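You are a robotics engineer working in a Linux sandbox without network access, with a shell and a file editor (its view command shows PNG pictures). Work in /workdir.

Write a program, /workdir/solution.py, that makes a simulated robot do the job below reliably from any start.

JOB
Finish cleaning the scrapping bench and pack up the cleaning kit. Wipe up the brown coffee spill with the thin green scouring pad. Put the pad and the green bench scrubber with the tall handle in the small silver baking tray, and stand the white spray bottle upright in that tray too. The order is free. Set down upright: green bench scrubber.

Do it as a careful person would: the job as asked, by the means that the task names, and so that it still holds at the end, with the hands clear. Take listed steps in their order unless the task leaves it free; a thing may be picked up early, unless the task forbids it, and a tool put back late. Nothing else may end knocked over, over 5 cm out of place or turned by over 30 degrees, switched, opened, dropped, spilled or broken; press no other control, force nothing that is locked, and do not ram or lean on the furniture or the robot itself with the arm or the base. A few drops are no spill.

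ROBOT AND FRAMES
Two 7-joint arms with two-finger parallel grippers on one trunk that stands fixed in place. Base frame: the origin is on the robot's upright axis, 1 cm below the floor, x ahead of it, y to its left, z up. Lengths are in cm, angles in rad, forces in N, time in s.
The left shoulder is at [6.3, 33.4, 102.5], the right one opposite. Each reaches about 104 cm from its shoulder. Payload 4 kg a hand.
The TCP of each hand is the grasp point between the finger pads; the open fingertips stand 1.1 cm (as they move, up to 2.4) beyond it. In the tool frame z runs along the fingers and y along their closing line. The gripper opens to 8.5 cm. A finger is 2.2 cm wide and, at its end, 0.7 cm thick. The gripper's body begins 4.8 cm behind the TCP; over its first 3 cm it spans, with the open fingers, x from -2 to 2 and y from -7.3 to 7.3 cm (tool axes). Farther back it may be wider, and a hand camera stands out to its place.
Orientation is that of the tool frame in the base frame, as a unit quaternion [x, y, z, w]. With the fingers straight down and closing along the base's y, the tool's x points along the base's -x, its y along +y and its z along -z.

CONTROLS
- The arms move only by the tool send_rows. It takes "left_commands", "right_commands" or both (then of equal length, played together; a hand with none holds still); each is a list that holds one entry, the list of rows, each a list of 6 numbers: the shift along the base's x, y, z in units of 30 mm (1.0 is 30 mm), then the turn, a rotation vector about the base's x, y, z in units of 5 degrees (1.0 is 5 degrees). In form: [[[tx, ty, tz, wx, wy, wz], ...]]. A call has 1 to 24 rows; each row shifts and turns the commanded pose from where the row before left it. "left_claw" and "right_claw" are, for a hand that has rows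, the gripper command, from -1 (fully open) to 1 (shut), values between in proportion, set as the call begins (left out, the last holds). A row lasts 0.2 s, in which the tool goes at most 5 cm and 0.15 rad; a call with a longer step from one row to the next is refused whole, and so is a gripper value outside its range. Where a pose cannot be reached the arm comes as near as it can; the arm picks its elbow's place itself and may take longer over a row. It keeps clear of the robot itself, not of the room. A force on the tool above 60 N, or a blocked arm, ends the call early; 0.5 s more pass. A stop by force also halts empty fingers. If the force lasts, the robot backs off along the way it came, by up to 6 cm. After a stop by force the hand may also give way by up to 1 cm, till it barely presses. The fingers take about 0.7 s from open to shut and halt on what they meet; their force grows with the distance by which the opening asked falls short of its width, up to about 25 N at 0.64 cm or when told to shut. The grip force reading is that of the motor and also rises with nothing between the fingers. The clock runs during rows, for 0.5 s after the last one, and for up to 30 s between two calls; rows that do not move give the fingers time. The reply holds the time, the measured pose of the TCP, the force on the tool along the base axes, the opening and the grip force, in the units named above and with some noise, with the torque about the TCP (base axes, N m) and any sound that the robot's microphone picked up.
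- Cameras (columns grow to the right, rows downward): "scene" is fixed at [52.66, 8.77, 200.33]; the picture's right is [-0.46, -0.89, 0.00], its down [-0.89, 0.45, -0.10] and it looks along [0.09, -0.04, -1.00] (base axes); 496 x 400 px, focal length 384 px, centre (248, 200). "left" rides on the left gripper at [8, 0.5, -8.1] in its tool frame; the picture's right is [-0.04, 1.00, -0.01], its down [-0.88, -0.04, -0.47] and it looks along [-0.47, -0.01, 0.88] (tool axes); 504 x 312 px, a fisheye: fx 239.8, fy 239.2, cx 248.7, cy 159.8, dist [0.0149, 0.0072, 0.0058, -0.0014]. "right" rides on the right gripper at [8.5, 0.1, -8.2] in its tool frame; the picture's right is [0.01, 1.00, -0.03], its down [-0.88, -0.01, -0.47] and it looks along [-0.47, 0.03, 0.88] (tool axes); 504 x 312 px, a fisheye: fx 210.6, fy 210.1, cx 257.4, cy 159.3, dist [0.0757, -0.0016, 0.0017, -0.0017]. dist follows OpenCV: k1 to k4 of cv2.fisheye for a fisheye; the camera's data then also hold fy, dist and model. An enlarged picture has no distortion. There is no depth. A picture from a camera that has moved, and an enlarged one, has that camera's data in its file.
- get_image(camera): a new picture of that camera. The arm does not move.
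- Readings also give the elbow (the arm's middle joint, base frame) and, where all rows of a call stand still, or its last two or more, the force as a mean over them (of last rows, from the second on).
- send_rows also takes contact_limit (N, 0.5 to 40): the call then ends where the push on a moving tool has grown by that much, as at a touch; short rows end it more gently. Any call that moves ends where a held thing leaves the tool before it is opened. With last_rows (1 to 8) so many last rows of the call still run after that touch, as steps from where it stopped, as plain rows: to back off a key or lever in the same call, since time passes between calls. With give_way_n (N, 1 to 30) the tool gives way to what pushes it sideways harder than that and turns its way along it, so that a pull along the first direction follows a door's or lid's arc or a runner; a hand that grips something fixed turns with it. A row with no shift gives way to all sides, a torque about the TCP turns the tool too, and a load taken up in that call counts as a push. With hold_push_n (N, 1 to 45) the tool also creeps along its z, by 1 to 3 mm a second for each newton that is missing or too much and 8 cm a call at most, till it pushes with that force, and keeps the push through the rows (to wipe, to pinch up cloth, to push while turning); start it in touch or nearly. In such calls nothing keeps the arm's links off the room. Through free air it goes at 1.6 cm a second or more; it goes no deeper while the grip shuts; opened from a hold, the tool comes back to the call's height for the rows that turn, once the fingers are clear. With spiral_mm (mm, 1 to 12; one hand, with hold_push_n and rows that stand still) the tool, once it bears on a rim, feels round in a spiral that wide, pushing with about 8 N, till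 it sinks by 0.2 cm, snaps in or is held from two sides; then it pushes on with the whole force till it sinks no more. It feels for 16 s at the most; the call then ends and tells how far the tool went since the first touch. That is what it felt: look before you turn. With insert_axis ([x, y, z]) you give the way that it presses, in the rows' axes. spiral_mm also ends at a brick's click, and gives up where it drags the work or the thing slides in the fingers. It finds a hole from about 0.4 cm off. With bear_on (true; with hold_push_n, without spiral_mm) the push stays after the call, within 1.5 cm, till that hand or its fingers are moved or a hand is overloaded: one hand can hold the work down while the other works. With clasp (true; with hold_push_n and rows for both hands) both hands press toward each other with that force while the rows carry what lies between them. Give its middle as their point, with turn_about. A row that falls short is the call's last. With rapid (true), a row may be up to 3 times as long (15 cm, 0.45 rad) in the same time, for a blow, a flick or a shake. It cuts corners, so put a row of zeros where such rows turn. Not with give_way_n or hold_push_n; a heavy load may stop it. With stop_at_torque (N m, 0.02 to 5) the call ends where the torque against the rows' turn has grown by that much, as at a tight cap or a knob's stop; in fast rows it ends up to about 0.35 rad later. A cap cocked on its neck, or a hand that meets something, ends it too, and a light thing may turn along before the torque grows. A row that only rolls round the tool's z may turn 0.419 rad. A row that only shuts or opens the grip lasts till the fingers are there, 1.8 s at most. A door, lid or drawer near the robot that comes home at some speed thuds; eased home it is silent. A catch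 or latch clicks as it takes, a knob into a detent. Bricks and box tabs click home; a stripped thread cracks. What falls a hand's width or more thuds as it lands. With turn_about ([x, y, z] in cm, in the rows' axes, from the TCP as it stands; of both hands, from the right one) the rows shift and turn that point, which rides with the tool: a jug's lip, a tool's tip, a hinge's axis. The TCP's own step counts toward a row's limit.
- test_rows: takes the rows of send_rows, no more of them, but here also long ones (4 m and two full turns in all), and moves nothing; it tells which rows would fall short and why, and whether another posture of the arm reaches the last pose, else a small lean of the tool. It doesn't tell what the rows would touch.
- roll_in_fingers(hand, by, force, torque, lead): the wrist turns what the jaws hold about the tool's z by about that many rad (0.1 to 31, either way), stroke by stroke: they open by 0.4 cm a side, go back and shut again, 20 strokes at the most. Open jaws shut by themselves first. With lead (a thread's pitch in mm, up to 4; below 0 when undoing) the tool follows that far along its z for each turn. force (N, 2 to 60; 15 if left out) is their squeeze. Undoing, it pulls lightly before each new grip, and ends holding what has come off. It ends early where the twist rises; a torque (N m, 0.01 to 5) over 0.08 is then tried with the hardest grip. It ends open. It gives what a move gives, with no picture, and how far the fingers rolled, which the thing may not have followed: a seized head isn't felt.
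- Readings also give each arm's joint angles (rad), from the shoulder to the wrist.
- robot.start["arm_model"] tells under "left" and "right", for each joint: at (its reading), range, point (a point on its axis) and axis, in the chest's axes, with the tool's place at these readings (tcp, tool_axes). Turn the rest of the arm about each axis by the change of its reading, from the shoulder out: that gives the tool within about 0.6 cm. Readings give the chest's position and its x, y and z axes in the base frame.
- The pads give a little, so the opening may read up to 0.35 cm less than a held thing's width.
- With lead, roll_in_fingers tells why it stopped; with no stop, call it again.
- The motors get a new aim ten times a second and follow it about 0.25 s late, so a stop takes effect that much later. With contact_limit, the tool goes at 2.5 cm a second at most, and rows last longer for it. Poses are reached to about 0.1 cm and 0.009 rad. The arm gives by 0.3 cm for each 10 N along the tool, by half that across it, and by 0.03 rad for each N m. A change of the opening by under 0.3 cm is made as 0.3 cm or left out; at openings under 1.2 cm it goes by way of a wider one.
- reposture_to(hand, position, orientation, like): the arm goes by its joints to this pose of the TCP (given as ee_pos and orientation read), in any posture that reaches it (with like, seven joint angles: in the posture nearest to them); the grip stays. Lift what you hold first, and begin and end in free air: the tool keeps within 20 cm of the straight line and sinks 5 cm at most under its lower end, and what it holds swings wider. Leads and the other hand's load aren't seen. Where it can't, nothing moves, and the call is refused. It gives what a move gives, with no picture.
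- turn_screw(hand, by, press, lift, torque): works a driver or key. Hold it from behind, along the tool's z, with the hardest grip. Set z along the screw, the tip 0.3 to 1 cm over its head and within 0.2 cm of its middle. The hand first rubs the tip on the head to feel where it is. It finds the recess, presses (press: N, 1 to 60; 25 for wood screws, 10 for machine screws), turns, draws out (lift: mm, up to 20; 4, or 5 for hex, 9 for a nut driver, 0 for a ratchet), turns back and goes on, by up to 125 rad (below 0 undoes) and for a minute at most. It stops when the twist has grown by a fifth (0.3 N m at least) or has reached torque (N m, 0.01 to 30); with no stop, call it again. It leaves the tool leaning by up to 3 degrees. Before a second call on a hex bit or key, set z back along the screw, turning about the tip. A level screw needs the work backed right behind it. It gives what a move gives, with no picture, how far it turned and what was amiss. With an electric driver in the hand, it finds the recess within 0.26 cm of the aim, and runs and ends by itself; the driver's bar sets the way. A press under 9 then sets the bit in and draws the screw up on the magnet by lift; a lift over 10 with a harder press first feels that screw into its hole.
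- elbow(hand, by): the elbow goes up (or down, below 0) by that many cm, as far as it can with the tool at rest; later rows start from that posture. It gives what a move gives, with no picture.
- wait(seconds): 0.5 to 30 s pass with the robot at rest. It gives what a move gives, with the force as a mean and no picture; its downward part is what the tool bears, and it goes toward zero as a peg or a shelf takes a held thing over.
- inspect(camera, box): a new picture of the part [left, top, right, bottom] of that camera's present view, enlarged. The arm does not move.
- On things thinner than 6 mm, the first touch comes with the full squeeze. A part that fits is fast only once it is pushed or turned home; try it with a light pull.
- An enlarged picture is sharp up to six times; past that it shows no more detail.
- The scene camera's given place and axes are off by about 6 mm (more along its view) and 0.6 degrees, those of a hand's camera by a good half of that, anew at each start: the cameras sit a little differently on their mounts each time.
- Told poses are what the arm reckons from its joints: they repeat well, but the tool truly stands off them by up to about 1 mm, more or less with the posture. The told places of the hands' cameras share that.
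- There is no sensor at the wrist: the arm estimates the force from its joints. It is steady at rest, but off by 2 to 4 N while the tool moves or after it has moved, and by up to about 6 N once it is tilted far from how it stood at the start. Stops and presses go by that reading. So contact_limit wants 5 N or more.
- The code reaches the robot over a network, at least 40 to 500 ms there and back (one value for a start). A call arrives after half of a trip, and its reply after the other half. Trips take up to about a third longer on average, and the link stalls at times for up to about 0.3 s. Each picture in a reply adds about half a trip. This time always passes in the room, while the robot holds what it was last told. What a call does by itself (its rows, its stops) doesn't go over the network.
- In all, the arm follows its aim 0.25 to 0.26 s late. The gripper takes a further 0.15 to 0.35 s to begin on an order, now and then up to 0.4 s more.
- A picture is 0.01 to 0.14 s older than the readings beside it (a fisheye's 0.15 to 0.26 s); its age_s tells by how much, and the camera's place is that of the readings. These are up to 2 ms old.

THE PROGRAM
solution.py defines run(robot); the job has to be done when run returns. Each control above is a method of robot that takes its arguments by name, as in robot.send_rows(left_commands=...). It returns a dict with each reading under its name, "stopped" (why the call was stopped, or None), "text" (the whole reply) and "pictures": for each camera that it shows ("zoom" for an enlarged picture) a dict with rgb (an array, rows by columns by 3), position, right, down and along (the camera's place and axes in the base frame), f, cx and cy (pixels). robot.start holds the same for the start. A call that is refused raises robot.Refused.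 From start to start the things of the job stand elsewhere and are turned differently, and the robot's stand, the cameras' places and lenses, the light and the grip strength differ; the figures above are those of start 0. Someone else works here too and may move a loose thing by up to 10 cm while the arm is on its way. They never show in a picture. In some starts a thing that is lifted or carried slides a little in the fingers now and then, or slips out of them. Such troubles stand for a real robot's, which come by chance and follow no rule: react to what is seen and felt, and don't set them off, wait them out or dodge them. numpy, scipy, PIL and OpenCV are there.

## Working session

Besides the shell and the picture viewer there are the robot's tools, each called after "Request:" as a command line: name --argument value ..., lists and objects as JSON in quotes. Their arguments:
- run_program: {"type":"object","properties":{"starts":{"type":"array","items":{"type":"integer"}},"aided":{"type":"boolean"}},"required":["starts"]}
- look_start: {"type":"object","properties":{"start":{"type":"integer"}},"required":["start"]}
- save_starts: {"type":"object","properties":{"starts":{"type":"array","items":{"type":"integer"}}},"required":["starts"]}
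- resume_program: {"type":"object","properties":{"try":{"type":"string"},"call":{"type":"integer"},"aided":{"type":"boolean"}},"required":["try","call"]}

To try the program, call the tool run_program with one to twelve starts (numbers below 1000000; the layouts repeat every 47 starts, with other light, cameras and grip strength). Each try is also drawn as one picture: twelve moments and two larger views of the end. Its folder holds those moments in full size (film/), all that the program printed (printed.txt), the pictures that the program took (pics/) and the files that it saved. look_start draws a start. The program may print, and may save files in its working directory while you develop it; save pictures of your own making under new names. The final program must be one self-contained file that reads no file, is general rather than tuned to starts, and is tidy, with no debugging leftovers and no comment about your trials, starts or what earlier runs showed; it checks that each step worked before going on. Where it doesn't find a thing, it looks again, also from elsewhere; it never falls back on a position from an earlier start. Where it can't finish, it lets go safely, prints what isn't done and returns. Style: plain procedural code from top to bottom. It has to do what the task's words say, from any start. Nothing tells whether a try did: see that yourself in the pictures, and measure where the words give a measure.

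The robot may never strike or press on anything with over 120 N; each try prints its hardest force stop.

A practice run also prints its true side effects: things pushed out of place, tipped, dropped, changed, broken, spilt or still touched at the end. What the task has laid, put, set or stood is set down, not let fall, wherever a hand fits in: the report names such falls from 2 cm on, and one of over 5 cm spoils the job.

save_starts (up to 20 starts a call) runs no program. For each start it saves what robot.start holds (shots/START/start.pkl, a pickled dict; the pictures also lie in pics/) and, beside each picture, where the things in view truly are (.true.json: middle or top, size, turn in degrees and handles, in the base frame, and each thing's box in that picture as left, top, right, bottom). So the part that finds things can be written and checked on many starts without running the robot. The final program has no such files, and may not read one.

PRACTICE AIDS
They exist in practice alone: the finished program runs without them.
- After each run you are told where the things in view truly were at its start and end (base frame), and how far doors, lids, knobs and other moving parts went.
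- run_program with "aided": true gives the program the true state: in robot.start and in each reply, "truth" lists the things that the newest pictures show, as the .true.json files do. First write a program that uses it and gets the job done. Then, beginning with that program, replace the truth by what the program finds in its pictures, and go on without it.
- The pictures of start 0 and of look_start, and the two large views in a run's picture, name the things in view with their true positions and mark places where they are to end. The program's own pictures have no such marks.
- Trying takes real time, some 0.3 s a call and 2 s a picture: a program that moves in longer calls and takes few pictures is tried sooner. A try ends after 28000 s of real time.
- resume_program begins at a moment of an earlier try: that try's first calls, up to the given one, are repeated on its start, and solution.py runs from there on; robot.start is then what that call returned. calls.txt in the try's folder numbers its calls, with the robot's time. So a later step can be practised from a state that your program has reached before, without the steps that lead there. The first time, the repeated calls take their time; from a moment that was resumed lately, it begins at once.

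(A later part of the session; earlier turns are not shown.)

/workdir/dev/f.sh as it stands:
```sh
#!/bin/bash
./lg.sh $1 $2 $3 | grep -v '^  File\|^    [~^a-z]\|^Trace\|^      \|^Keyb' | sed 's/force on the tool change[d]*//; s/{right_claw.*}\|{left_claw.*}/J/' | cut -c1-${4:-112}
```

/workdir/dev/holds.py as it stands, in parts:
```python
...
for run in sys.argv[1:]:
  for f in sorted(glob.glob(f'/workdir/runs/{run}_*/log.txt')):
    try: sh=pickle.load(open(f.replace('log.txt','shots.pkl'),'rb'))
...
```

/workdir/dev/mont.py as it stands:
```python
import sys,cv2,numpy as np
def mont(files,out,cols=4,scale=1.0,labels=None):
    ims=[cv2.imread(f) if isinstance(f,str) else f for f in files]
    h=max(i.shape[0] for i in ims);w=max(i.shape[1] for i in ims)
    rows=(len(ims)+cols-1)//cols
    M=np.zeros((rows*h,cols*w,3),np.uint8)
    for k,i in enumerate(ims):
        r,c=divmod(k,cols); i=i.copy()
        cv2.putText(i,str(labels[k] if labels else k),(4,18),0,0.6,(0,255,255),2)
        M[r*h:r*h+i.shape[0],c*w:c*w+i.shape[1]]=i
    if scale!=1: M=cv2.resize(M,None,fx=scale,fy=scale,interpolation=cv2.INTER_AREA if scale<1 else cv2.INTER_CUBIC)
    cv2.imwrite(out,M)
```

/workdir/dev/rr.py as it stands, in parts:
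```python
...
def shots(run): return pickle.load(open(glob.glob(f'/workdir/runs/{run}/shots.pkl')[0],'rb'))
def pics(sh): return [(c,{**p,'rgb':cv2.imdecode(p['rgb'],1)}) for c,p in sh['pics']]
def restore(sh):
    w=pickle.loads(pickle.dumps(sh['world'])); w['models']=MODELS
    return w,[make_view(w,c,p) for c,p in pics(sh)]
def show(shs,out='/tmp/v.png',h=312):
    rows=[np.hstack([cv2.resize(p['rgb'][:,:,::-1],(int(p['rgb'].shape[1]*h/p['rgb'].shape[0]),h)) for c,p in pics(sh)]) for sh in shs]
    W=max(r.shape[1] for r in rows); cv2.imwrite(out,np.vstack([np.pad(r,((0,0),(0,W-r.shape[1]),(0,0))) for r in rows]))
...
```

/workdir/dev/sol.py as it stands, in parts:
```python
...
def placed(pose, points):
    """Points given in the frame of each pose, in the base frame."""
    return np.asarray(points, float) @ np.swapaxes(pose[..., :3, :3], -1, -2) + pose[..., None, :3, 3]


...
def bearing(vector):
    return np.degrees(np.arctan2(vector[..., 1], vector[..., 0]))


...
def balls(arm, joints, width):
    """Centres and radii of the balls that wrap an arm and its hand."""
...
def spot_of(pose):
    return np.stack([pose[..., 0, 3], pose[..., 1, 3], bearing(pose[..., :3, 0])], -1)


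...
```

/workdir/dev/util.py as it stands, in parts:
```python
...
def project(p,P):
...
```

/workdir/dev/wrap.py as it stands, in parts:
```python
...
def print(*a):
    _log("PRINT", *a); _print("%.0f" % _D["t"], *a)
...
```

Request:
run_program --starts '[4724,4725,4726,4727,4728,4729,4730,4731,4732,4733]' --aided true

```text
start 4724: the program ran to its end; ended at 461 s after 245 calls; force stops 0; side effects: none; picture: runs/048_start4724/film.png
truly, at the start (base frame, cm): scouring pad middle [82.9, -3.6, 91.5], turned 114.0 degrees; baking tray middle [52.5, 29.3, 92.0], turned -19.0 degrees; bench scrubber middle [85.2, 27.5, 101.2], turned 91.0 degrees; sanitiser bottle middle [99.8, -11.4, 104.5], turned -137.0 degrees
truly, at the end (base frame, cm): scouring pad middle [59.3, 31.4, 91.9], turned 161.0 degrees; baking tray middle [52.5, 29.3, 92.0], turned -19.0 degrees; bench scrubber middle [45.1, 31.6, 101.6], turned 70.0 degrees; sanitiser bottle middle [56.6, 22.1, 104.9], turned -18.0 degrees; sanitiser bottle trigger middle [53.1, 23.2, 114.0], turned to -0.0 degrees (shut 0.0, open 20.0)
truly, parts that move: sanitiser bottle trigger turns from 0 (shut) to 20 (open) degrees: -0 at the start, -0 to -0 on the way, -0 at the end
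241 Trouble: test drop bottle
390 Trouble: test drop scrubber
460 Done: the spill is wiped up and the kit stands in the tray.
t 460 cpu 74

start 4725: the program ran to its end; ended at 523 s after 281 calls; force stops 0; side effects: none; picture: runs/048_start4725/film.png
truly, at the start (base frame, cm): scouring pad middle [91.0, 3.3, 91.8], turned -91.0 degrees; baking tray middle [62.5, 28.0, 92.3], turned -5.0 degrees; bench scrubber middle [90.3, 42.5, 101.5], turned -131.0 degrees; sanitiser bottle middle [86.2, -12.0, 104.8], turned -34.0 degrees
truly, at the end (base frame, cm): scouring pad middle [67.5, 24.0, 92.2], turned -2.0 degrees; baking tray middle [62.5, 28.0, 92.3], turned -5.0 degrees; bench scrubber middle [54.0, 28.4, 101.9], turned -94.0 degrees; sanitiser bottle middle [69.4, 33.5, 105.2], turned -5.0 degrees; sanitiser bottle trigger middle [65.7, 33.8, 114.2], turned to -0.0 degrees (shut 0.0, open 20.0)
truly, parts that move: sanitiser bottle trigger turns from 0 (shut) to 20 (open) degrees: -0 at the start, -0 to -0 on the way, -0 at the end; mug cupboard right door turns from 0 (shut) to 105 (open) degrees: 0 at the start, 0 to 0 on the way, 0 at the end
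277 Trouble: test drop bottle
277 Trouble: there is no way to carry the bottle
302 Trouble: the bottle slid to the fingertips
355 Trouble: test drop scrubber
522 Done: the spill is wiped up and the kit stands in the tray.
t 522 cpu 82

start 4726: the program ran to its end; ended at 489 s after 276 calls; force stops 0; side effects: none; picture: runs/048_start4726/film.png
truly, at the start (base frame, cm): scouring pad middle [89.1, 18.4, 93.1], turned -60.0 degrees; baking tray middle [62.0, 32.1, 93.6], turned 110.0 degrees; bench scrubber middle [85.2, 44.2, 102.8], turned 38.0 degrees; sanitiser bottle middle [97.0, -28.9, 106.1], turned -178.0 degrees
truly, at the end (base frame, cm): scouring pad middle [60.0, 25.6, 93.5], turned -70.0 degrees; baking tray middle [62.0, 32.1, 93.6], turned 110.0 degrees; bench scrubber middle [58.9, 39.7, 103.2], turned 21.0 degrees; sanitiser bottle middle [69.5, 28.2, 106.5], turned 109.0 degrees; sanitiser bottle trigger middle [70.8, 24.7, 115.5], turned to -0.0 degrees (shut 0.0, open 20.0)
truly, parts that move: mug cupboard right door turns from 0 (shut) to 105 (open) degrees: 0 at the start, 0 to 0 on the way, 0 at the end; sanitiser bottle trigger turns from 0 (shut) to 20 (open) degrees: -0 at the start, -0 to -0 on the way, -0 at the end; rinse tap lever turns from 0 (shut) to 60 (open) degrees: -0 at the start, -0 to -0 on the way, -0 at the end
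291 Trouble: test drop bottle
418 Trouble: test drop scrubber
488 Done: the spill is wiped up and the kit stands in the tray.
t 488 cpu 85

start 4727: the program ran to its end; ended at 742 s after 392 calls; force stops 0; side effects: none; picture: runs/048_start4727/film.png
truly, at the start (base frame, cm): scouring pad middle [86.1, -18.9, 93.3], turned 74.0 degrees; baking tray middle [63.2, 24.0, 93.9], turned 72.0 degrees; bench scrubber middle [89.3, 26.9, 103.0], turned -29.0 degrees; sanitiser bottle middle [88.5, 0.5, 106.4], turned -84.0 degrees
truly, at the end (base frame, cm): scouring pad middle [61.1, 30.7, 93.7], turned -109.0 degrees; baking tray middle [63.2, 24.0, 93.9], turned 72.0 degrees; bench scrubber middle [60.6, 16.7, 103.4], turned -18.0 degrees; sanitiser bottle middle [70.7, 28.1, 106.8], turned 71.0 degrees; sanitiser bottle trigger middle [69.5, 24.6, 115.8], turned to -0.0 degrees (shut 0.0, open 20.0)
truly, parts that move: sanitiser bottle trigger turns from 0 (shut) to 20 (open) degrees: -0 at the start, -0 to -0 on the way, -0 at the end
301 Trouble: test drop scrubber
434 Trouble: test drop bottle
741 Done: the spill is wiped up and the kit stands in the tray.
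t 741 cpu 114

start 4728: the program ran to its end; ended at 509 s after 267 calls; force stops 1, the hardest at 75 N; side effects: none; picture: runs/048_start4728/film.png
truly, at the start (base frame, cm): scouring pad middle [90.6, 14.9, 93.4], turned -26.0 degrees; baking tray middle [58.4, 23.4, 93.9], turned 1.0 degrees; bench scrubber middle [67.4, 54.2, 103.1], turned 79.0 degrees; sanitiser bottle middle [99.4, -17.7, 106.4], turned -11.0 degrees
truly, at the end (base frame, cm): scouring pad middle [65.5, 28.3, 93.8], turned 1.0 degrees; baking tray middle [58.4, 23.4, 93.9], turned 1.0 degrees; bench scrubber middle [50.7, 23.2, 103.5], turned 91.0 degrees; sanitiser bottle middle [64.9, 17.7, 106.8], turned 1.0 degrees; sanitiser bottle trigger middle [61.2, 17.6, 115.8], turned to -0.0 degrees (shut 0.0, open 20.0)
truly, parts that move: sanitiser bottle trigger turns from 0 (shut) to 20 (open) degrees: -0 at the start, -0 to -0 on the way, -0 at the end; rinse tap lever turns from 0 (shut) to 60 (open) degrees: -0 at the start, -0 to -0 on the way, -0 at the end
269 Trouble: test drop bottle
306 Trouble: the right arm was stopped on its way
434 Trouble: test drop scrubber
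508 Done: the spill is wiped up and the kit stands in the tray.
t 508 cpu 82

start 4729: the program ran to its end; ended at 762 s after 415 calls; force stops 0; side effects: none; picture: runs/048_start4729/film.png
truly, at the start (base frame, cm): scouring pad middle [74.2, -11.9, 93.0], turned 144.0 degrees; baking tray middle [58.6, 21.6, 93.6], turned -136.0 degrees; bench scrubber middle [85.6, 17.7, 102.7], turned 179.0 degrees; sanitiser bottle middle [92.6, -8.3, 106.1], turned 98.0 degrees
truly, at the end (base frame, cm): scouring pad middle [60.7, 28.5, 93.4], turned -134.0 degrees; baking tray middle [58.6, 21.6, 93.6], turned -136.0 degrees; bench scrubber middle [53.0, 16.2, 103.1], turned 134.0 degrees; sanitiser bottle middle [67.7, 21.9, 106.5], turned 40.0 degrees; sanitiser bottle trigger middle [64.8, 19.5, 115.5], turned to -0.0 degrees (shut 0.0, open 20.0)
truly, parts that move: mug cupboard right door turns from 0 (shut) to 105 (open) degrees: 0 at the start, 0 to 0 on the way, 0 at the end; sanitiser bottle trigger turns from 0 (shut) to 20 (open) degrees: -0 at the start, -0 to -0 on the way, -0 at the end
138 Trouble: the pad has moved
175 Trouble: the pad has moved
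223 Trouble: the left arm was stopped on its way
475 Trouble: test drop bottle
619 Trouble: test drop scrubber
669 Trouble: there is no way to carry the scrubber
669 Trouble: there is no way to carry the scrubber
761 Done: the spill is wiped up and the kit stands in the tray.
t 761 cpu 120

start 4730: the program ran to its end; ended at 544 s after 304 calls; force stops 0; side effects: none; picture: runs/048_start4730/film.png
truly, at the start (base frame, cm): scouring pad middle [71.8, -10.6, 91.6], turned 6.0 degrees; baking tray middle [57.3, 16.7, 92.2], turned -97.0 degrees; bench scrubber middle [75.4, 41.7, 101.3], turned -36.0 degrees; sanitiser bottle middle [93.0, -34.9, 104.7], turned -54.0 degrees
truly, at the end (base frame, cm): scouring pad middle [53.9, 22.7, 92.0], turned 82.0 degrees; baking tray middle [57.3, 16.7, 92.2], turned -97.0 degrees; bench scrubber middle [63.2, 19.4, 101.7], turned -98.0 degrees; sanitiser bottle middle [56.4, 8.0, 105.1], turned 174.0 degrees; sanitiser bottle trigger middle [60.1, 7.6, 114.1], turned to -0.0 degrees (shut 0.0, open 20.0)
truly, parts that move: sanitiser bottle trigger turns from 0 (shut) to 20 (open) degrees: -0 at the start, -0 to -0 on the way, -0 at the end; rinse tap lever turns from 0 (shut) to 60 (open) degrees: -0 at the start, -0 to -0 on the way, -0 at the end; mug cupboard right door turns from 0 (shut) to 105 (open) degrees: 0 at the start, 0 to 0 on the way, 0 at the end
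236 Trouble: test drop scrubber
446 Trouble: test drop bottle
543 Done: the spill is wiped up and the kit stands in the tray.
t 543 cpu 96

start 4731: the program ran to its end; ended at 749 s after 377 calls; force stops 0; side effects: sanitiser spray tipped; small tray tipped; small tray on the floor; small tray was pushed out of place; picture: runs/048_start4731/film.png
truly, at the start (base frame, cm): scouring pad middle [91.3, 4.3, 92.1], turned 149.0 degrees; baking tray middle [63.6, 15.4, 92.7], turned -103.0 degrees; bench scrubber middle [85.3, 29.3, 101.8], turned 71.0 degrees; sanitiser bottle middle [87.1, -20.6, 105.2], turned 123.0 degrees
truly, at the end (base frame, cm): scouring pad middle [21.5, -32.5, 0.8], turned -42.0 degrees; baking tray middle [19.7, -42.2, 1.8], turned -106.0 degrees; bench scrubber middle [62.9, -22.3, 101.8], turned -167.0 degrees; sanitiser bottle middle [64.2, 9.0, 94.4], turned -150.0 degrees
truly, parts that move: sanitiser bottle trigger turns from 0 (shut) to 20 (open) degrees: -0 at the start, -0 to -0 on the way, -0 at the end
253 Trouble: test drop scrubber
318 Trouble: test drop bottle
583 Trouble: the left arm was stopped on its way
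676 Trouble: not found: pad
749 Trouble: not found: pad
749 Not done: the bottle is not packed in the tray
749 Not done: the scrubber is not packed in the tray
t 749 cpu 125

start 4732: the program ran to its end; ended at 487 s after 248 calls; force stops 0; side effects: none; picture: runs/048_start4732/film.png
truly, at the start (base frame, cm): scouring pad middle [86.2, 9.7, 92.0], turned 160.0 degrees; baking tray middle [57.8, 29.6, 92.5], turned 81.0 degrees; bench scrubber middle [88.4, 32.6, 101.7], turned 175.0 degrees; sanitiser bottle middle [98.6, -8.2, 105.0], turned 19.0 degrees
truly, at the end (base frame, cm): scouring pad middle [55.0, 36.5, 92.4], turned -99.0 degrees; baking tray middle [57.9, 29.6, 92.5], turned 81.0 degrees; bench scrubber middle [56.5, 22.1, 102.1], turned 172.0 degrees; sanitiser bottle middle [64.6, 35.2, 105.4], turned 80.0 degrees; sanitiser bottle trigger middle [64.0, 31.6, 114.5], turned to -0.0 degrees (shut 0.0, open 20.0)
truly, parts that move: sanitiser bottle trigger turns from 0 (shut) to 20 (open) degrees: -0 at the start, -0 to -0 on the way, -0 at the end; rinse tap lever turns from 0 (shut) to 60 (open) degrees: -0 at the start, -0 to -0 on the way, -0 at the end
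240 Trouble: test drop bottle
406 Trouble: test drop scrubber
486 Done: the spill is wiped up and the kit stands in the tray.
t 486 cpu 80

start 4733: the program ran to its end; ended at 594 s after 335 calls; force stops 0; side effects: none; picture: runs/048_start4733/film.png
truly, at the start (base frame, cm): scouring pad middle [92.7, -7.8, 93.2], turned 67.0 degrees; baking tray middle [63.1, 22.0, 93.8], turned 53.0 degrees; bench scrubber middle [89.8, 15.5, 102.9], turned 59.0 degrees; sanitiser bottle middle [90.3, -27.9, 106.3], turned -135.0 degrees
truly, at the end (base frame, cm): scouring pad middle [63.2, 30.1, 93.6], turned -125.0 degrees; baking tray middle [63.1, 22.0, 93.8], turned 53.0 degrees; bench scrubber middle [58.5, 15.8, 103.3], turned -36.0 degrees; sanitiser bottle middle [71.6, 24.1, 106.7], turned -127.0 degrees; sanitiser bottle trigger middle [73.9, 27.0, 115.7], turned to -0.0 degrees (shut 0.0, open 20.0)
truly, parts that move: sanitiser bottle trigger turns from 0 (shut) to 20 (open) degrees: -0 at the start, -0 to -0 on the way, -0 at the end; mug cupboard right door turns from 0 (shut) to 105 (open) degrees: 0 at the start, 0 to 0 on the way, 0 at the end
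265 Trouble: test drop bottle
446 Trouble: test drop scrubber
593 Done: the spill is wiped up and the kit stands in the tray.
t 593 cpu 103
```

```bash
cd /workdir/dev; grep -c " rake" ../runs/048_*/log.txt | tr '\n' ' ' | sed 's/..\/runs\/048_start//g;s/\/log.txt//g'; echo; n=$(grep "stopped on its" ../runs/048_start4728/log.txt | awk '{print $1}'); ./f.sh 048_start4728 $((n-9)) $((n+6)) 175 | head -24; echo; grep -E "PRINT|rake|get_at|set_aside|stand_up|take_hold|nudge|press_pad|MOVED tray" ../runs/048_start4731/log.txt | awk '$1>140' | cut -c1-70 | head -40
```

```text
4724:0 4725:0 4726:0 4727:0 4728:0 4729:0 4730:0 4731:0 4732:0 4733:0 
139 repo r 51 -20 122 
140 repo r 50 -25 129 
141 send r 1 [50.1 -25.2 128.7] F[2 0 -4] w6.00 J
141 survey
    #21 pad m0.64 [63.8 27.5 1.0] err [0.1 -0.1 -0.1] yaw 0.0 
144 take_hold
145 repo r 66 -52 109 
146 repo r 81 -70 119 
147 REFUSED reposture_to it found no way there; nothing moved [-0.40 0.85 0.02 1.06 0.84 -0.84 -0.42] [-0.44 0.61 0.04 1.28 0.08 -0.04 0.37]
148 repo r 82 -70 120 stopped (right hand): the force on the tool passed its limit
148 PRINT Trouble: the right arm was stopped on its way
149 repo r 65 -58 108 
150 repo r 50 -25 129 
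150 survey
    #22 pad m0.66 [63.8 27.4 1.1] err [0.1 -0.2 -0.1] yaw 0.1 
153 take_hold
154 repo r 63 -50 107 

 150  308.0 MOVED tray [-2.2 2.1 0.0] 0
 153  317.6 PRINT Trouble: test drop bottle
 165  339.7 stand_up
 165  339.7 get_at bottle
 165  339.7 set_aside
 165  339.7 take_hold
 219  415.4 stand_up
 219  415.4 take_hold
 262  495.8 take_hold
 316  577.4 MOVED tray [-4.1 -11.6 0.0] 0
 317  580.7 MOVED tray [-13.8 -12.2 -1.4] 33
 317  582.7 PRINT Trouble: the left arm was stopped on its way
 318  582.7 MOVED tray [-23.8 -35.9 -89.5] 180
 349  676.2 PRINT Trouble: not found: pad
 377  749.2 PRINT Trouble: not found: pad
 377  749.2 PRINT Not done: the bottle is not packed in the tray
 377  749.2 PRINT Not done: the scrubber is not packed in the tray
```

```bash
cd /workdir/dev; ./f.sh 048_start4731 272 317 135 | grep -v "#.* pad\|survey" | tail -42; cat > t25.py <<'E'
from rr import *
sh=shots('048_start4728')[22]; w,v=restore(sh); arm=w['arms']['right']
a,b=np.array([-0.44,0.61,0.04,1.28,0.08,-0.04,0.37]),np.array([-0.40,0.85,0.02,1.06,0.84,-0.84,-0.42])
print('bench',spot_of(w['poses']['bench']),w['setup'][18], list(w['poses']))
for q in (a,(a+b)/2,b):
    c,r=balls(arm,q,6.0); L=placed(np.linalg.inv(w['poses']['bench']),c); print(L[[3,8,12,-4]].round())
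print({k:(np.round(t['centre']),t.get('size')) for k,t in sh['truth'].items()})
show([sh],h=280)
E
python t25.py
```

```text
    #51 bottle m0.58 [72.3 16.2 -146.0] err [0.3 0.5 -0.2] yaw -0.0 lean 3.0/1
290 send l 12 [68.3 22.1 115.6] F[-0 2 -6] w3.05 in[-5.6 -0.2 1.6] z18.1 tilt3
    #52 bottle m0.61 [69.2 23.1 -104.3] err [0.2 0.7 -0.3] yaw 0.7 lean 2.6/3
294 send l 1 [68.1 22.0 115.6] F[-1 2 -5] w3.05 in[-5.6 -0.2 1.6] z18.1 tilt5
295 send l 4 [68.0 21.9 112.8] F[1 2 -6] w3.05 in[-5.5 -0.3 1.6] z15.4 tilt5
296 send l 10 [68.1 22.0 111.7] F[-1 -0 -3] w3.05 {cl: 5} STOP8  in[-5.5 -0.2 1.6] z14.2 tilt5
296 let_go
297 MOVED bottle [-0.1 -0.8 -0.2] 2
297 send l 1 [68.1 22.0 111.6] F[-1 0 -1] w4.63 J
298 send l 1 [68.0 22.0 111.6] F[-1 0 0] w4.63
299 MOVED bottle [-0.4 -0.3 -0.1] 2
299 send l 7 [65.1 20.1 111.5] F[0 0 2] w4.63
302 MOVED bottle [1.7 1.1 0.2] 4
302 send l 6 [68.0 22.0 111.6] F[0 -1 2] w4.63
    #53 bottle NOT FOUND m0.60 [68.5 22.3 -105.3] err [-1.0 0.7 -0.2] yaw -23.3 lean 0.3/4
303 MOVED bottle [-0.4 -0.1 0.0] 4
303 send l 3 [68.2 22.0 110.8] F[1 -2 7] w4.68
304 MOVED bottle [-2.1 -1.2 -0.1] 9
304 send l 7 [65.2 20.0 110.5] F[-0 2 2] w4.63
307 MOVED bottle [2.2 1.1 0.1] 5
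307 send l 6 [68.3 21.9 110.8] F[-0 0 1] w4.68
    #54 bottle NOT FOUND m0.53 [68.5 22.3 -105.3] err [-0.8 0.9 -0.2] yaw -19.3 lean 0.3/5
308 MOVED bottle [-0.2 0.3 0.1] 6
308 send l 1 [68.2 22.0 110.9] F[0 -1 3] w3.89 J
309 MOVED bottle [-0.5 -0.1 0.0] 7
309 send l 2 [68.1 21.9 110.3] F[0 -0 9] w3.96
310 MOVED bottle [-2.4 -1.4 -0.2] 15
310 send l 7 [65.3 20.2 110.1] F[-1 2 6] w3.96
313 MOVED bottle [-4.4 -3.4 -0.5] 26
313 send l 5 [60.0 16.0 110.2] F[0 2 2] w3.91 STOP5 held thing left the tool;
    #56 bottle m0.29 [68.5 22.3 -105.3] err [6.8 5.5 0.4] yaw -33.3 lean 0.3/26
316 MOVED pad [-2.3 -10.3 0.0] 0
316 MOVED tray [-4.1 -11.6 0.0] 0
316 MOVED scrubber [-0.3 -1.3 0.0] 0
316 MOVED bottle [-6.2 -21.4 0.4] 21
316 repo l 54 -4 110 
317 MOVED pad [-11.2 -12.3 -0.4] 33
317 MOVED tray [-13.8 -12.2 -1.4] 33
317 MOVED scrubber [0.1 -4.7 0.0] 0
317 MOVED bottle [-13.1 -9.8 -1.9] 19
317 repo l 44 -14 111 stopped (left hand): the held thing left the tool; the comma
317 PRINT Trouble: the left arm was stopped on its way
bench [43.38 13.7   4.79] 92.93949437880812 ['robot', 'pad', 'scrubber', 'bottle', 'bench', 'tray']
[[-21. -56.  44.]
 [  5. -71.  34.]
 [ 20. -81.  29.]
 [ 32. -85.  24.]]
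[[-17. -57.  41.]
 [  9. -72.  31.]
 [ 27. -78.  32.]
 [ 40. -79.  31.]]
[[-13. -59.  37.]
 [ 13. -72.  27.]
 [ 31. -70.  31.]
 [ 44. -65.  33.]]
{'pad': (array([64., 28., 94.]), [15.0, 10.0, 0.9]), 'tray': (array([58., 23., 94.]), [30.0, 22.0, 2.0]), 'scrubber': (array([ 67.,  54., 103.]), [17.0, 8.2, 20.6]), 'bottle': (array([ 81., -14., 106.]), [11.1, 5.8, 27.0]), 'trigger': (array([ 77., -13., 116.]), None), 'basket': (array([73.,  9., 77.]), [36.0, 42.0, 8.5]), 'lever': (array([105., -63.,  98.]), None)}
```

View /tmp/v.png

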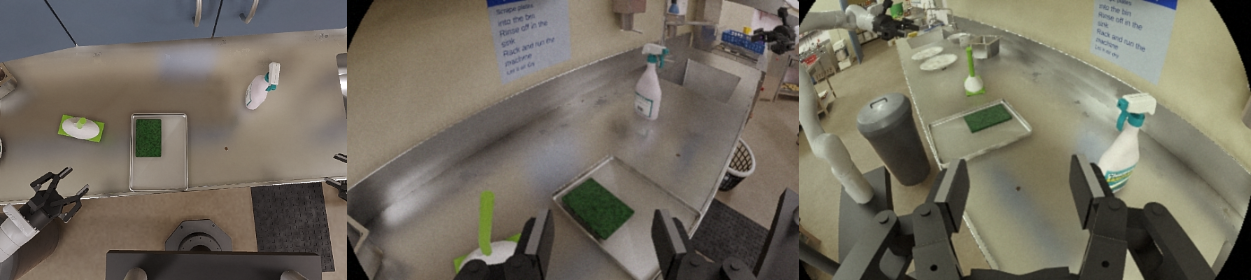

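```bash
cd /workdir/dev; cat > t26.py <<'E'
from rr import *
import re
SH=shots('048_start4731')
tiles=[]
for i in (49,52,53,54,55,56):
    for c,p in pics(SH[i]):
        if c=='left': tiles.append(cv2.resize(p['rgb'][:,60:440,::-1],(330,270)))
w=SH[52]['world']; g=w['load']['grip']; print('grip',g[:3,3],bearing(g[:3,2]),np.degrees(np.arcsin(-g[2,2])))
cv2.imwrite('/tmp/v.png',np.vstack([np.hstack(tiles[:3]),np.hstack(tiles[3:])]))
rows=[]
for f in sorted(glob.glob('/workdir/runs/0[2-4]*/log.txt')):
    run=f.split('/')[3]
    if run[:3]<'025': continue
    L=open(f).read().split('\n'); S_=None
    for k,l in enumerate(L):
        if l.endswith('let_go'):
            v=[int(m[1]) for x in L[:k] if (m:=re.search(r'views #(\d+)',x))]
            if not v: continue
            S_=S_ or shots(run); w=S_[v[-1]]['world']
            if w['load'].get('name')!='bottle': continue
            g=w['load']['grip']; seg=[]
            for x in L[k+1:]:
                if ' repo' in x or 'PRINT' in x: break
                seg.append(x)
            yaw=[m[1] for x in seg if (m:=re.search(r' yaw (\S+)',x))]
            rows.append((abs(round(bearing(g[:3,2]))),run[:3]+'_'+run[9:],round(bearing(g[:3,2])),round(np.degrees(np.arcsin(-g[2,2]))),round(g[2,3],1),round(-g[:2,3]@g[:2,2],1),sum('NOT FOUND' in x for x in seg),yaw[:1]))
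import collections
print(collections.Counter((r[0]//20*20) for r in rows))
for r in sorted(rows):
    if r[0]<75 or r[6] or r[7] and abs(float(r[7][0]))>4: print(*r[1:])
E
python t26.py
```

```text
grip [ 0.4  -0.08 19.51] 141.64439591529853 12.077611169534416
Counter({140: 28, 80: 24, 160: 16, 120: 14, 0: 14, 100: 14, 60: 8, 20: 6, 40: 2})
040_4705 0 -8 17.6 0.9 0 ['-0.5']
042_4713 1 0 22.2 1.1 0 ['-1.6']
042_4715 1 -4 17.3 0.9 0 ['0.7']
048_4725 3 -9 19.3 4.9 0 ['-0.2']
028_152 6 -8 17.6 0.9 0 ['-0.7']
025_111 7 -7 17.4 1.1 0 ['-0.2']
027_58 7 -8 17.6 1.0 0 ['-1.0']
036_105 -7 -7 17.6 1.0 0 ['-0.1']
036_36 7 -7 17.6 1.0 0 ['-0.6']
028_169 8 -7 17.6 0.9 0 ['-0.3']
036_79 8 -8 17.8 0.9 0 ['0.4']
036_83 8 -9 17.6 1.0 0 ['0.9']
026_58 12 -5 19.6 0.9 0 ['-0.1']
025_94 18 -9 17.8 1.0 0 ['-0.7']
048_4725 -20 -7 17.8 1.0 0 ['0.1']
025_107 -21 -9 17.8 0.7 0 ['0.6']
028_144 -21 -9 18.3 1.0 0 ['0.1']
042_4713 -22 -9 17.4 0.8 0 ['0.9']
042_4717 -23 -7 17.3 0.8 0 ['0.7']
027_3 -24 -6 17.4 0.9 0 ['0.2']
041_4702 -58 -17 18.7 1.1 0 ['-0.2']
047_4702 -58 -32 18.5 0.9 0 ['0.3']
042_4720 63 -4 18.7 0.9 0 ['-0.5']
042_4723 63 4 18.9 0.7 0 ['-0.6']
048_4727 66 -14 18.7 1.1 0 ['-1.0']
042_4720 67 -31 18.9 0.6 0 ['17.2']
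046_4702 -119 -26 18.6 0.9 0 ['100.7']
048_4731 142 12 19.5 0.4 2 ['-23.3']
042_4719 168 -12 22.4 -2.6 2 ['-3.7']
```

View /tmp/v.png

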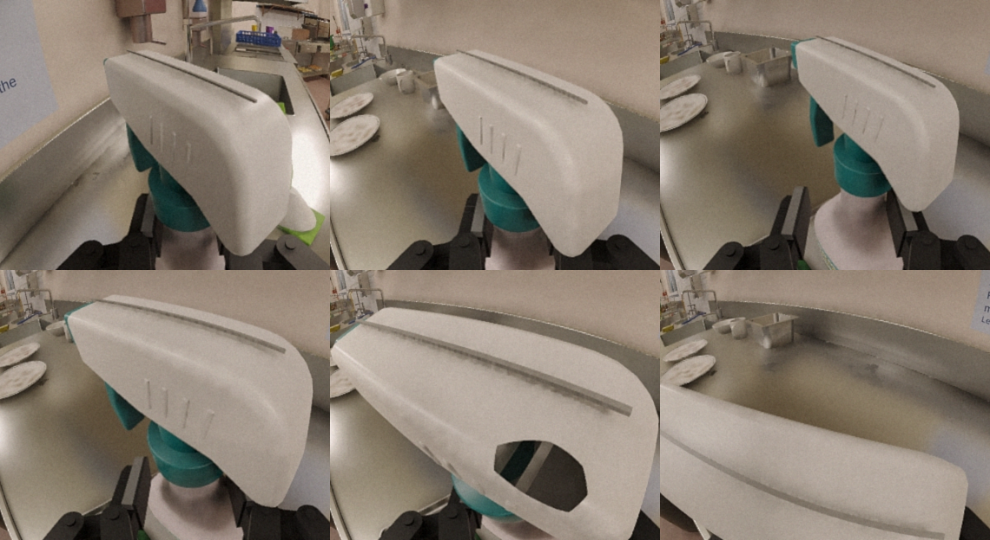

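```bash
cd /workdir/dev; awk '$1>=259 && $1<=294' ../runs/048_start4731/log.txt | grep -E " (tray|pad) " | cut -c1-100 | tail -8; cat > t27.py <<'E'
from rr import *
SH=shots('048_start4731'); tiles=[]
for i in (47,52,53,55):
    p=dict(pics(SH[i]))['scene']; T=SH[i]['truth']; uv=U.project({k:np.array(v) if isinstance(v,list) else v for k,v in p.items()},np.array([T['tray']['centre']]))[0]
    tiles.append(cv2.resize(cv2.getRectSubPix(p['rgb'][:,:,::-1].copy(),(190,190),tuple(map(float,uv))),(330,330),interpolation=cv2.INTER_CUBIC))
    print(i,{k:(np.round(T[k]['centre'],1).tolist(),T[k].get('yaw'),T[k].get('tilt')) for k in ('tray','pad','bottle')})
w=SH[52]['world']; print(spot_of(w['poses']['tray']),w['setup'][18])
cv2.imwrite('/tmp/v.png',np.hstack(tiles))
E
python t27.py
```

```text
 281  531.0     pad OK m0.73 [59.0 23.8 74.8] err [0.0 0.1 -0.0] yaw -0.2 lean 0.0/0
 281  531.0     tray OK  [61.3 17.6 75.1] err [-0.1 0.1 0.0] yaw 0.1 lean 0.0/0
 285  537.1     pad OK m0.65 [59.0 23.8 75.0] err [0.0 0.1 -0.0] yaw 0.0 lean 0.0/0
 285  537.1     tray OK  [61.3 17.6 75.1] err [-0.1 0.1 -0.0] yaw 0.1 lean 0.0/0
 289  542.9     pad OK m0.67 [59.0 23.8 74.7] err [-0.0 0.1 -0.0] yaw -0.3 lean 0.0/0
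 289  542.9     tray OK  [61.3 17.6 75.1] err [-0.1 0.1 -0.0] yaw 0.1 lean 0.0/0
 293  548.5     pad OK m0.64 [59.0 23.8 74.7] err [-0.0 0.1 -0.0] yaw -0.3 lean 0.0/0
 293  548.5     tray OK  [61.3 17.6 75.1] err [-0.1 0.1 -0.0] yaw 0.1 lean 0.0/0
47 {'tray': ([61.4, 17.5, 92.7], -105.0, 0), 'pad': ([59.0, 23.7, 92.5], -105.0, 0), 'bottle': ([76.6, 3.3, 105.2], 144.0, 0)}
52 {'tray': ([61.4, 17.5, 92.7], -105.0, 0), 'pad': ([59.0, 23.7, 92.5], -105.0, 0), 'bottle': ([68.7, 22.3, 109.8], -105.0, 3)}
53 {'tray': ([61.4, 17.5, 92.7], -105.0, 0), 'pad': ([59.0, 23.7, 92.5], -105.0, 0), 'bottle': ([67.8, 20.9, 105.6], -107.0, 2)}
55 {'tray': ([61.4, 17.5, 92.7], -105.0, 0), 'pad': ([59.0, 23.7, 92.5], -105.0, 0), 'bottle': ([66.2, 20.6, 105.7], -86.0, 15)}
[61.31 17.56 75.14] 91.66169058675358
```

View /tmp/v.png

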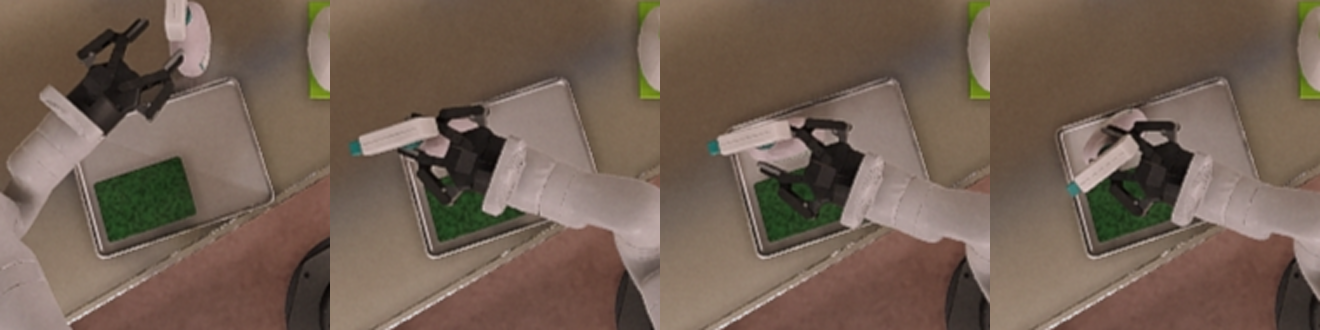

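```bash
cd /workdir/dev; sed -n '/^def fit(/,/^def on_bench/p' src/55_things.py; cat > t28.py <<'E'
import glob,re,collections
C={'bottle':collections.Counter(),'scrubber':collections.Counter()}
for f in sorted(glob.glob('/workdir/runs/0[2-4]*/log.txt')):
    run=f.split('/')[3]
    if run[:3]<'025': continue
    L=open(f).read().split('\n')
    for k,l in enumerate(L):
        m=re.search(r"w([\d.]+) \{'contact_limit': 5\}.* z(\S+) tilt(\d+)",l)
        if m and L[k+1].endswith('let_go'):
            n='bottle' if float(m[2])>12 else 'scrubber'; C[n][int(m[3])]+=1
            if n=='bottle' and int(m[3])>2: print(run,l.split()[0],m[3])
for n in C: print(n,sorted(C[n].items()))
E
python t28.py
```

```text
def fit(world, name, pose, views, rest):
    """Draw a thing's outline onto the edges of its colours; the cameras' mounts give way as well.

    With rest, the thing keeps its lean and stands that high over the bench. A pinched pad keeps to its plane.
    """
    setup, trust = world["setup"].copy(), np.linalg.inv(world["doubt"])
    stiffness = np.diag([0.3, 0.3, 0.3, 50, 50, 10] if rest is None else [0.1, 0.1, 0.1, 1e9, 1e9, 5])
    if name == world["load"].get("name") == "pad":
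        axes = block_diag(pose[:3, :3], pose[:3, :3])
        stiffness = axes @ np.diag([0.3, 0.3, 1e5, 1e7, 1e7, 10]) @ axes.T
    for span in (2.0, 1.6, 1.2, 0.9, 0.6, 0.5, 0.4):
        information = block_diag(stiffness, trust)
        pull = np.concatenate([np.zeros(6), trust @ (world["setup"] - setup)])
        if rest is not None:
            row = np.eye(25)[2] - np.eye(25)[24]
            information += 400 * np.outer(row, row)
            pull += 400 * row * (setup[18] + rest - pose[2, 3])
        matched, shown = 0.0, 0
        for view in views:
            eye = eye_of(view, setup)
            points, normals, misses, sharpness = outline_misses(world, name, pose, view, eye, span)
            rows, first = np.zeros((len(points), 25)), 6 + 6 * view["camera"]
            rows[:, :6] = np.hstack([normals, np.cross(points - pose[:3, 3], normals)])
            rows[:, first:first + 3] = -normals @ eye[:3, :3]
            rows[:, first + 3:first + 6] = -np.cross(points - eye[:3, 3], normals) @ eye[:3, :3]
            agreement = sharpness / (1 + (misses / (0.6 * span)) ** 2)
            pixel = length(points - eye[:3, 3]) / view["lens"]["f"]
            weights = agreement / (0.15 + pixel) ** 2
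            swelling = weights * pixel  # blur makes a whole outline look a pixel wider or narrower
            weighted = rows.T * weights - np.outer(swelling @ rows, swelling) / (swelling @ pixel + 1)
            information += weighted @ rows
            pull += weighted @ misses
            matched, shown = matched + agreement.sum(), shown + len(points)
        doubt = np.linalg.inv(information)
        change = doubt @ pull
        pose = frame(pose[:3, 3] + change[:3], Rotation.from_rotvec(change[3:6]).as_matrix() @ pose[:3, :3])
        setup += change[6:]
    return {"pose": pose, "match": matched / (shown + 15), "evidence": matched - 0.3 * shown,
            "setup": setup, "doubt": doubt[6:, 6:]}


def on_bench(world, spots, rest=0.0):
040_start4702 147 4
040_start4708 135 4
042_start4716 310 3
048_start4731 296 5
bottle [(0, 69), (1, 29), (2, 6), (3, 1), (4, 2), (5, 1)]
scrubber [(0, 78), (1, 12)]
```

```bash
cd /workdir/dev; ls; wc -l src/*.py; cat build.sh
```

```text
again.py
base0.py
build.sh
calib.pkl
col.py
depth.py
drop.py
drop2.py
ed.py
ends.py
errs.py
f.sh
fallen.pkl
fallen2.pkl
final_029.py
final_037.py
grasptab.py
hang.py
head0.py
holds.py
kin0.py
layouts.pkl
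lg.sh
lib0.py
m0.png
m1.png
m_a.txt
m_b.txt
mk.sh
mock.py
mock0.py
mont.py
res.py
res2.py
res3.py
rr.py
seq.py
shapefit.py
slips.py
sol.py
src
src_bak_037
src_bak_0645
src_bak_0920
survey.pkl
survey_tail.py
t1.py
t10.py
t11.py
t12.py
t13.py
t14.py
t15.py
t16.py
t17.py
t18.py
t19.py
t2.py
t20.py
t21.py
t22.py
t23.py
t24.py
t25.py
t26.py
t27.py
t28.py
t3.py
t4.py
t5.py
t6.py
t7.py
t8.py
t9.py
tq.py
trayF.npy
tray_film.py
trayprof.pkl
util.py
vis0.py
vis1.py
vis2.py
vis3.py
vis4.py
vis5.py
wrap.py
   102 src/00_head.py
    27 src/05_shapes.py
    86 src/10_geometry.py
    91 src/20_arms.py
    50 src/25_calls.py
   105 src/30_room.py
   116 src/40_travel.py
    74 src/50_cameras.py
   161 src/55_things.py
   101 src/57_lines.py
   111 src/58_look.py
   112 src/60_places.py
   468 src/62_carry.py
   170 src/65_slide.py
   174 src/70_pad.py
   100 src/90_run.py
  2048 total
#!/bin/sh
cd /workdir/dev
cat src/*.py > sol.py
if [ "$1" = dev ]; then cat sol.py wrap.py > ../solution.py; else cp sol.py ../solution.py; fi
python -c "import sys; sys.path.insert(0,'/workdir'); import solution"
```

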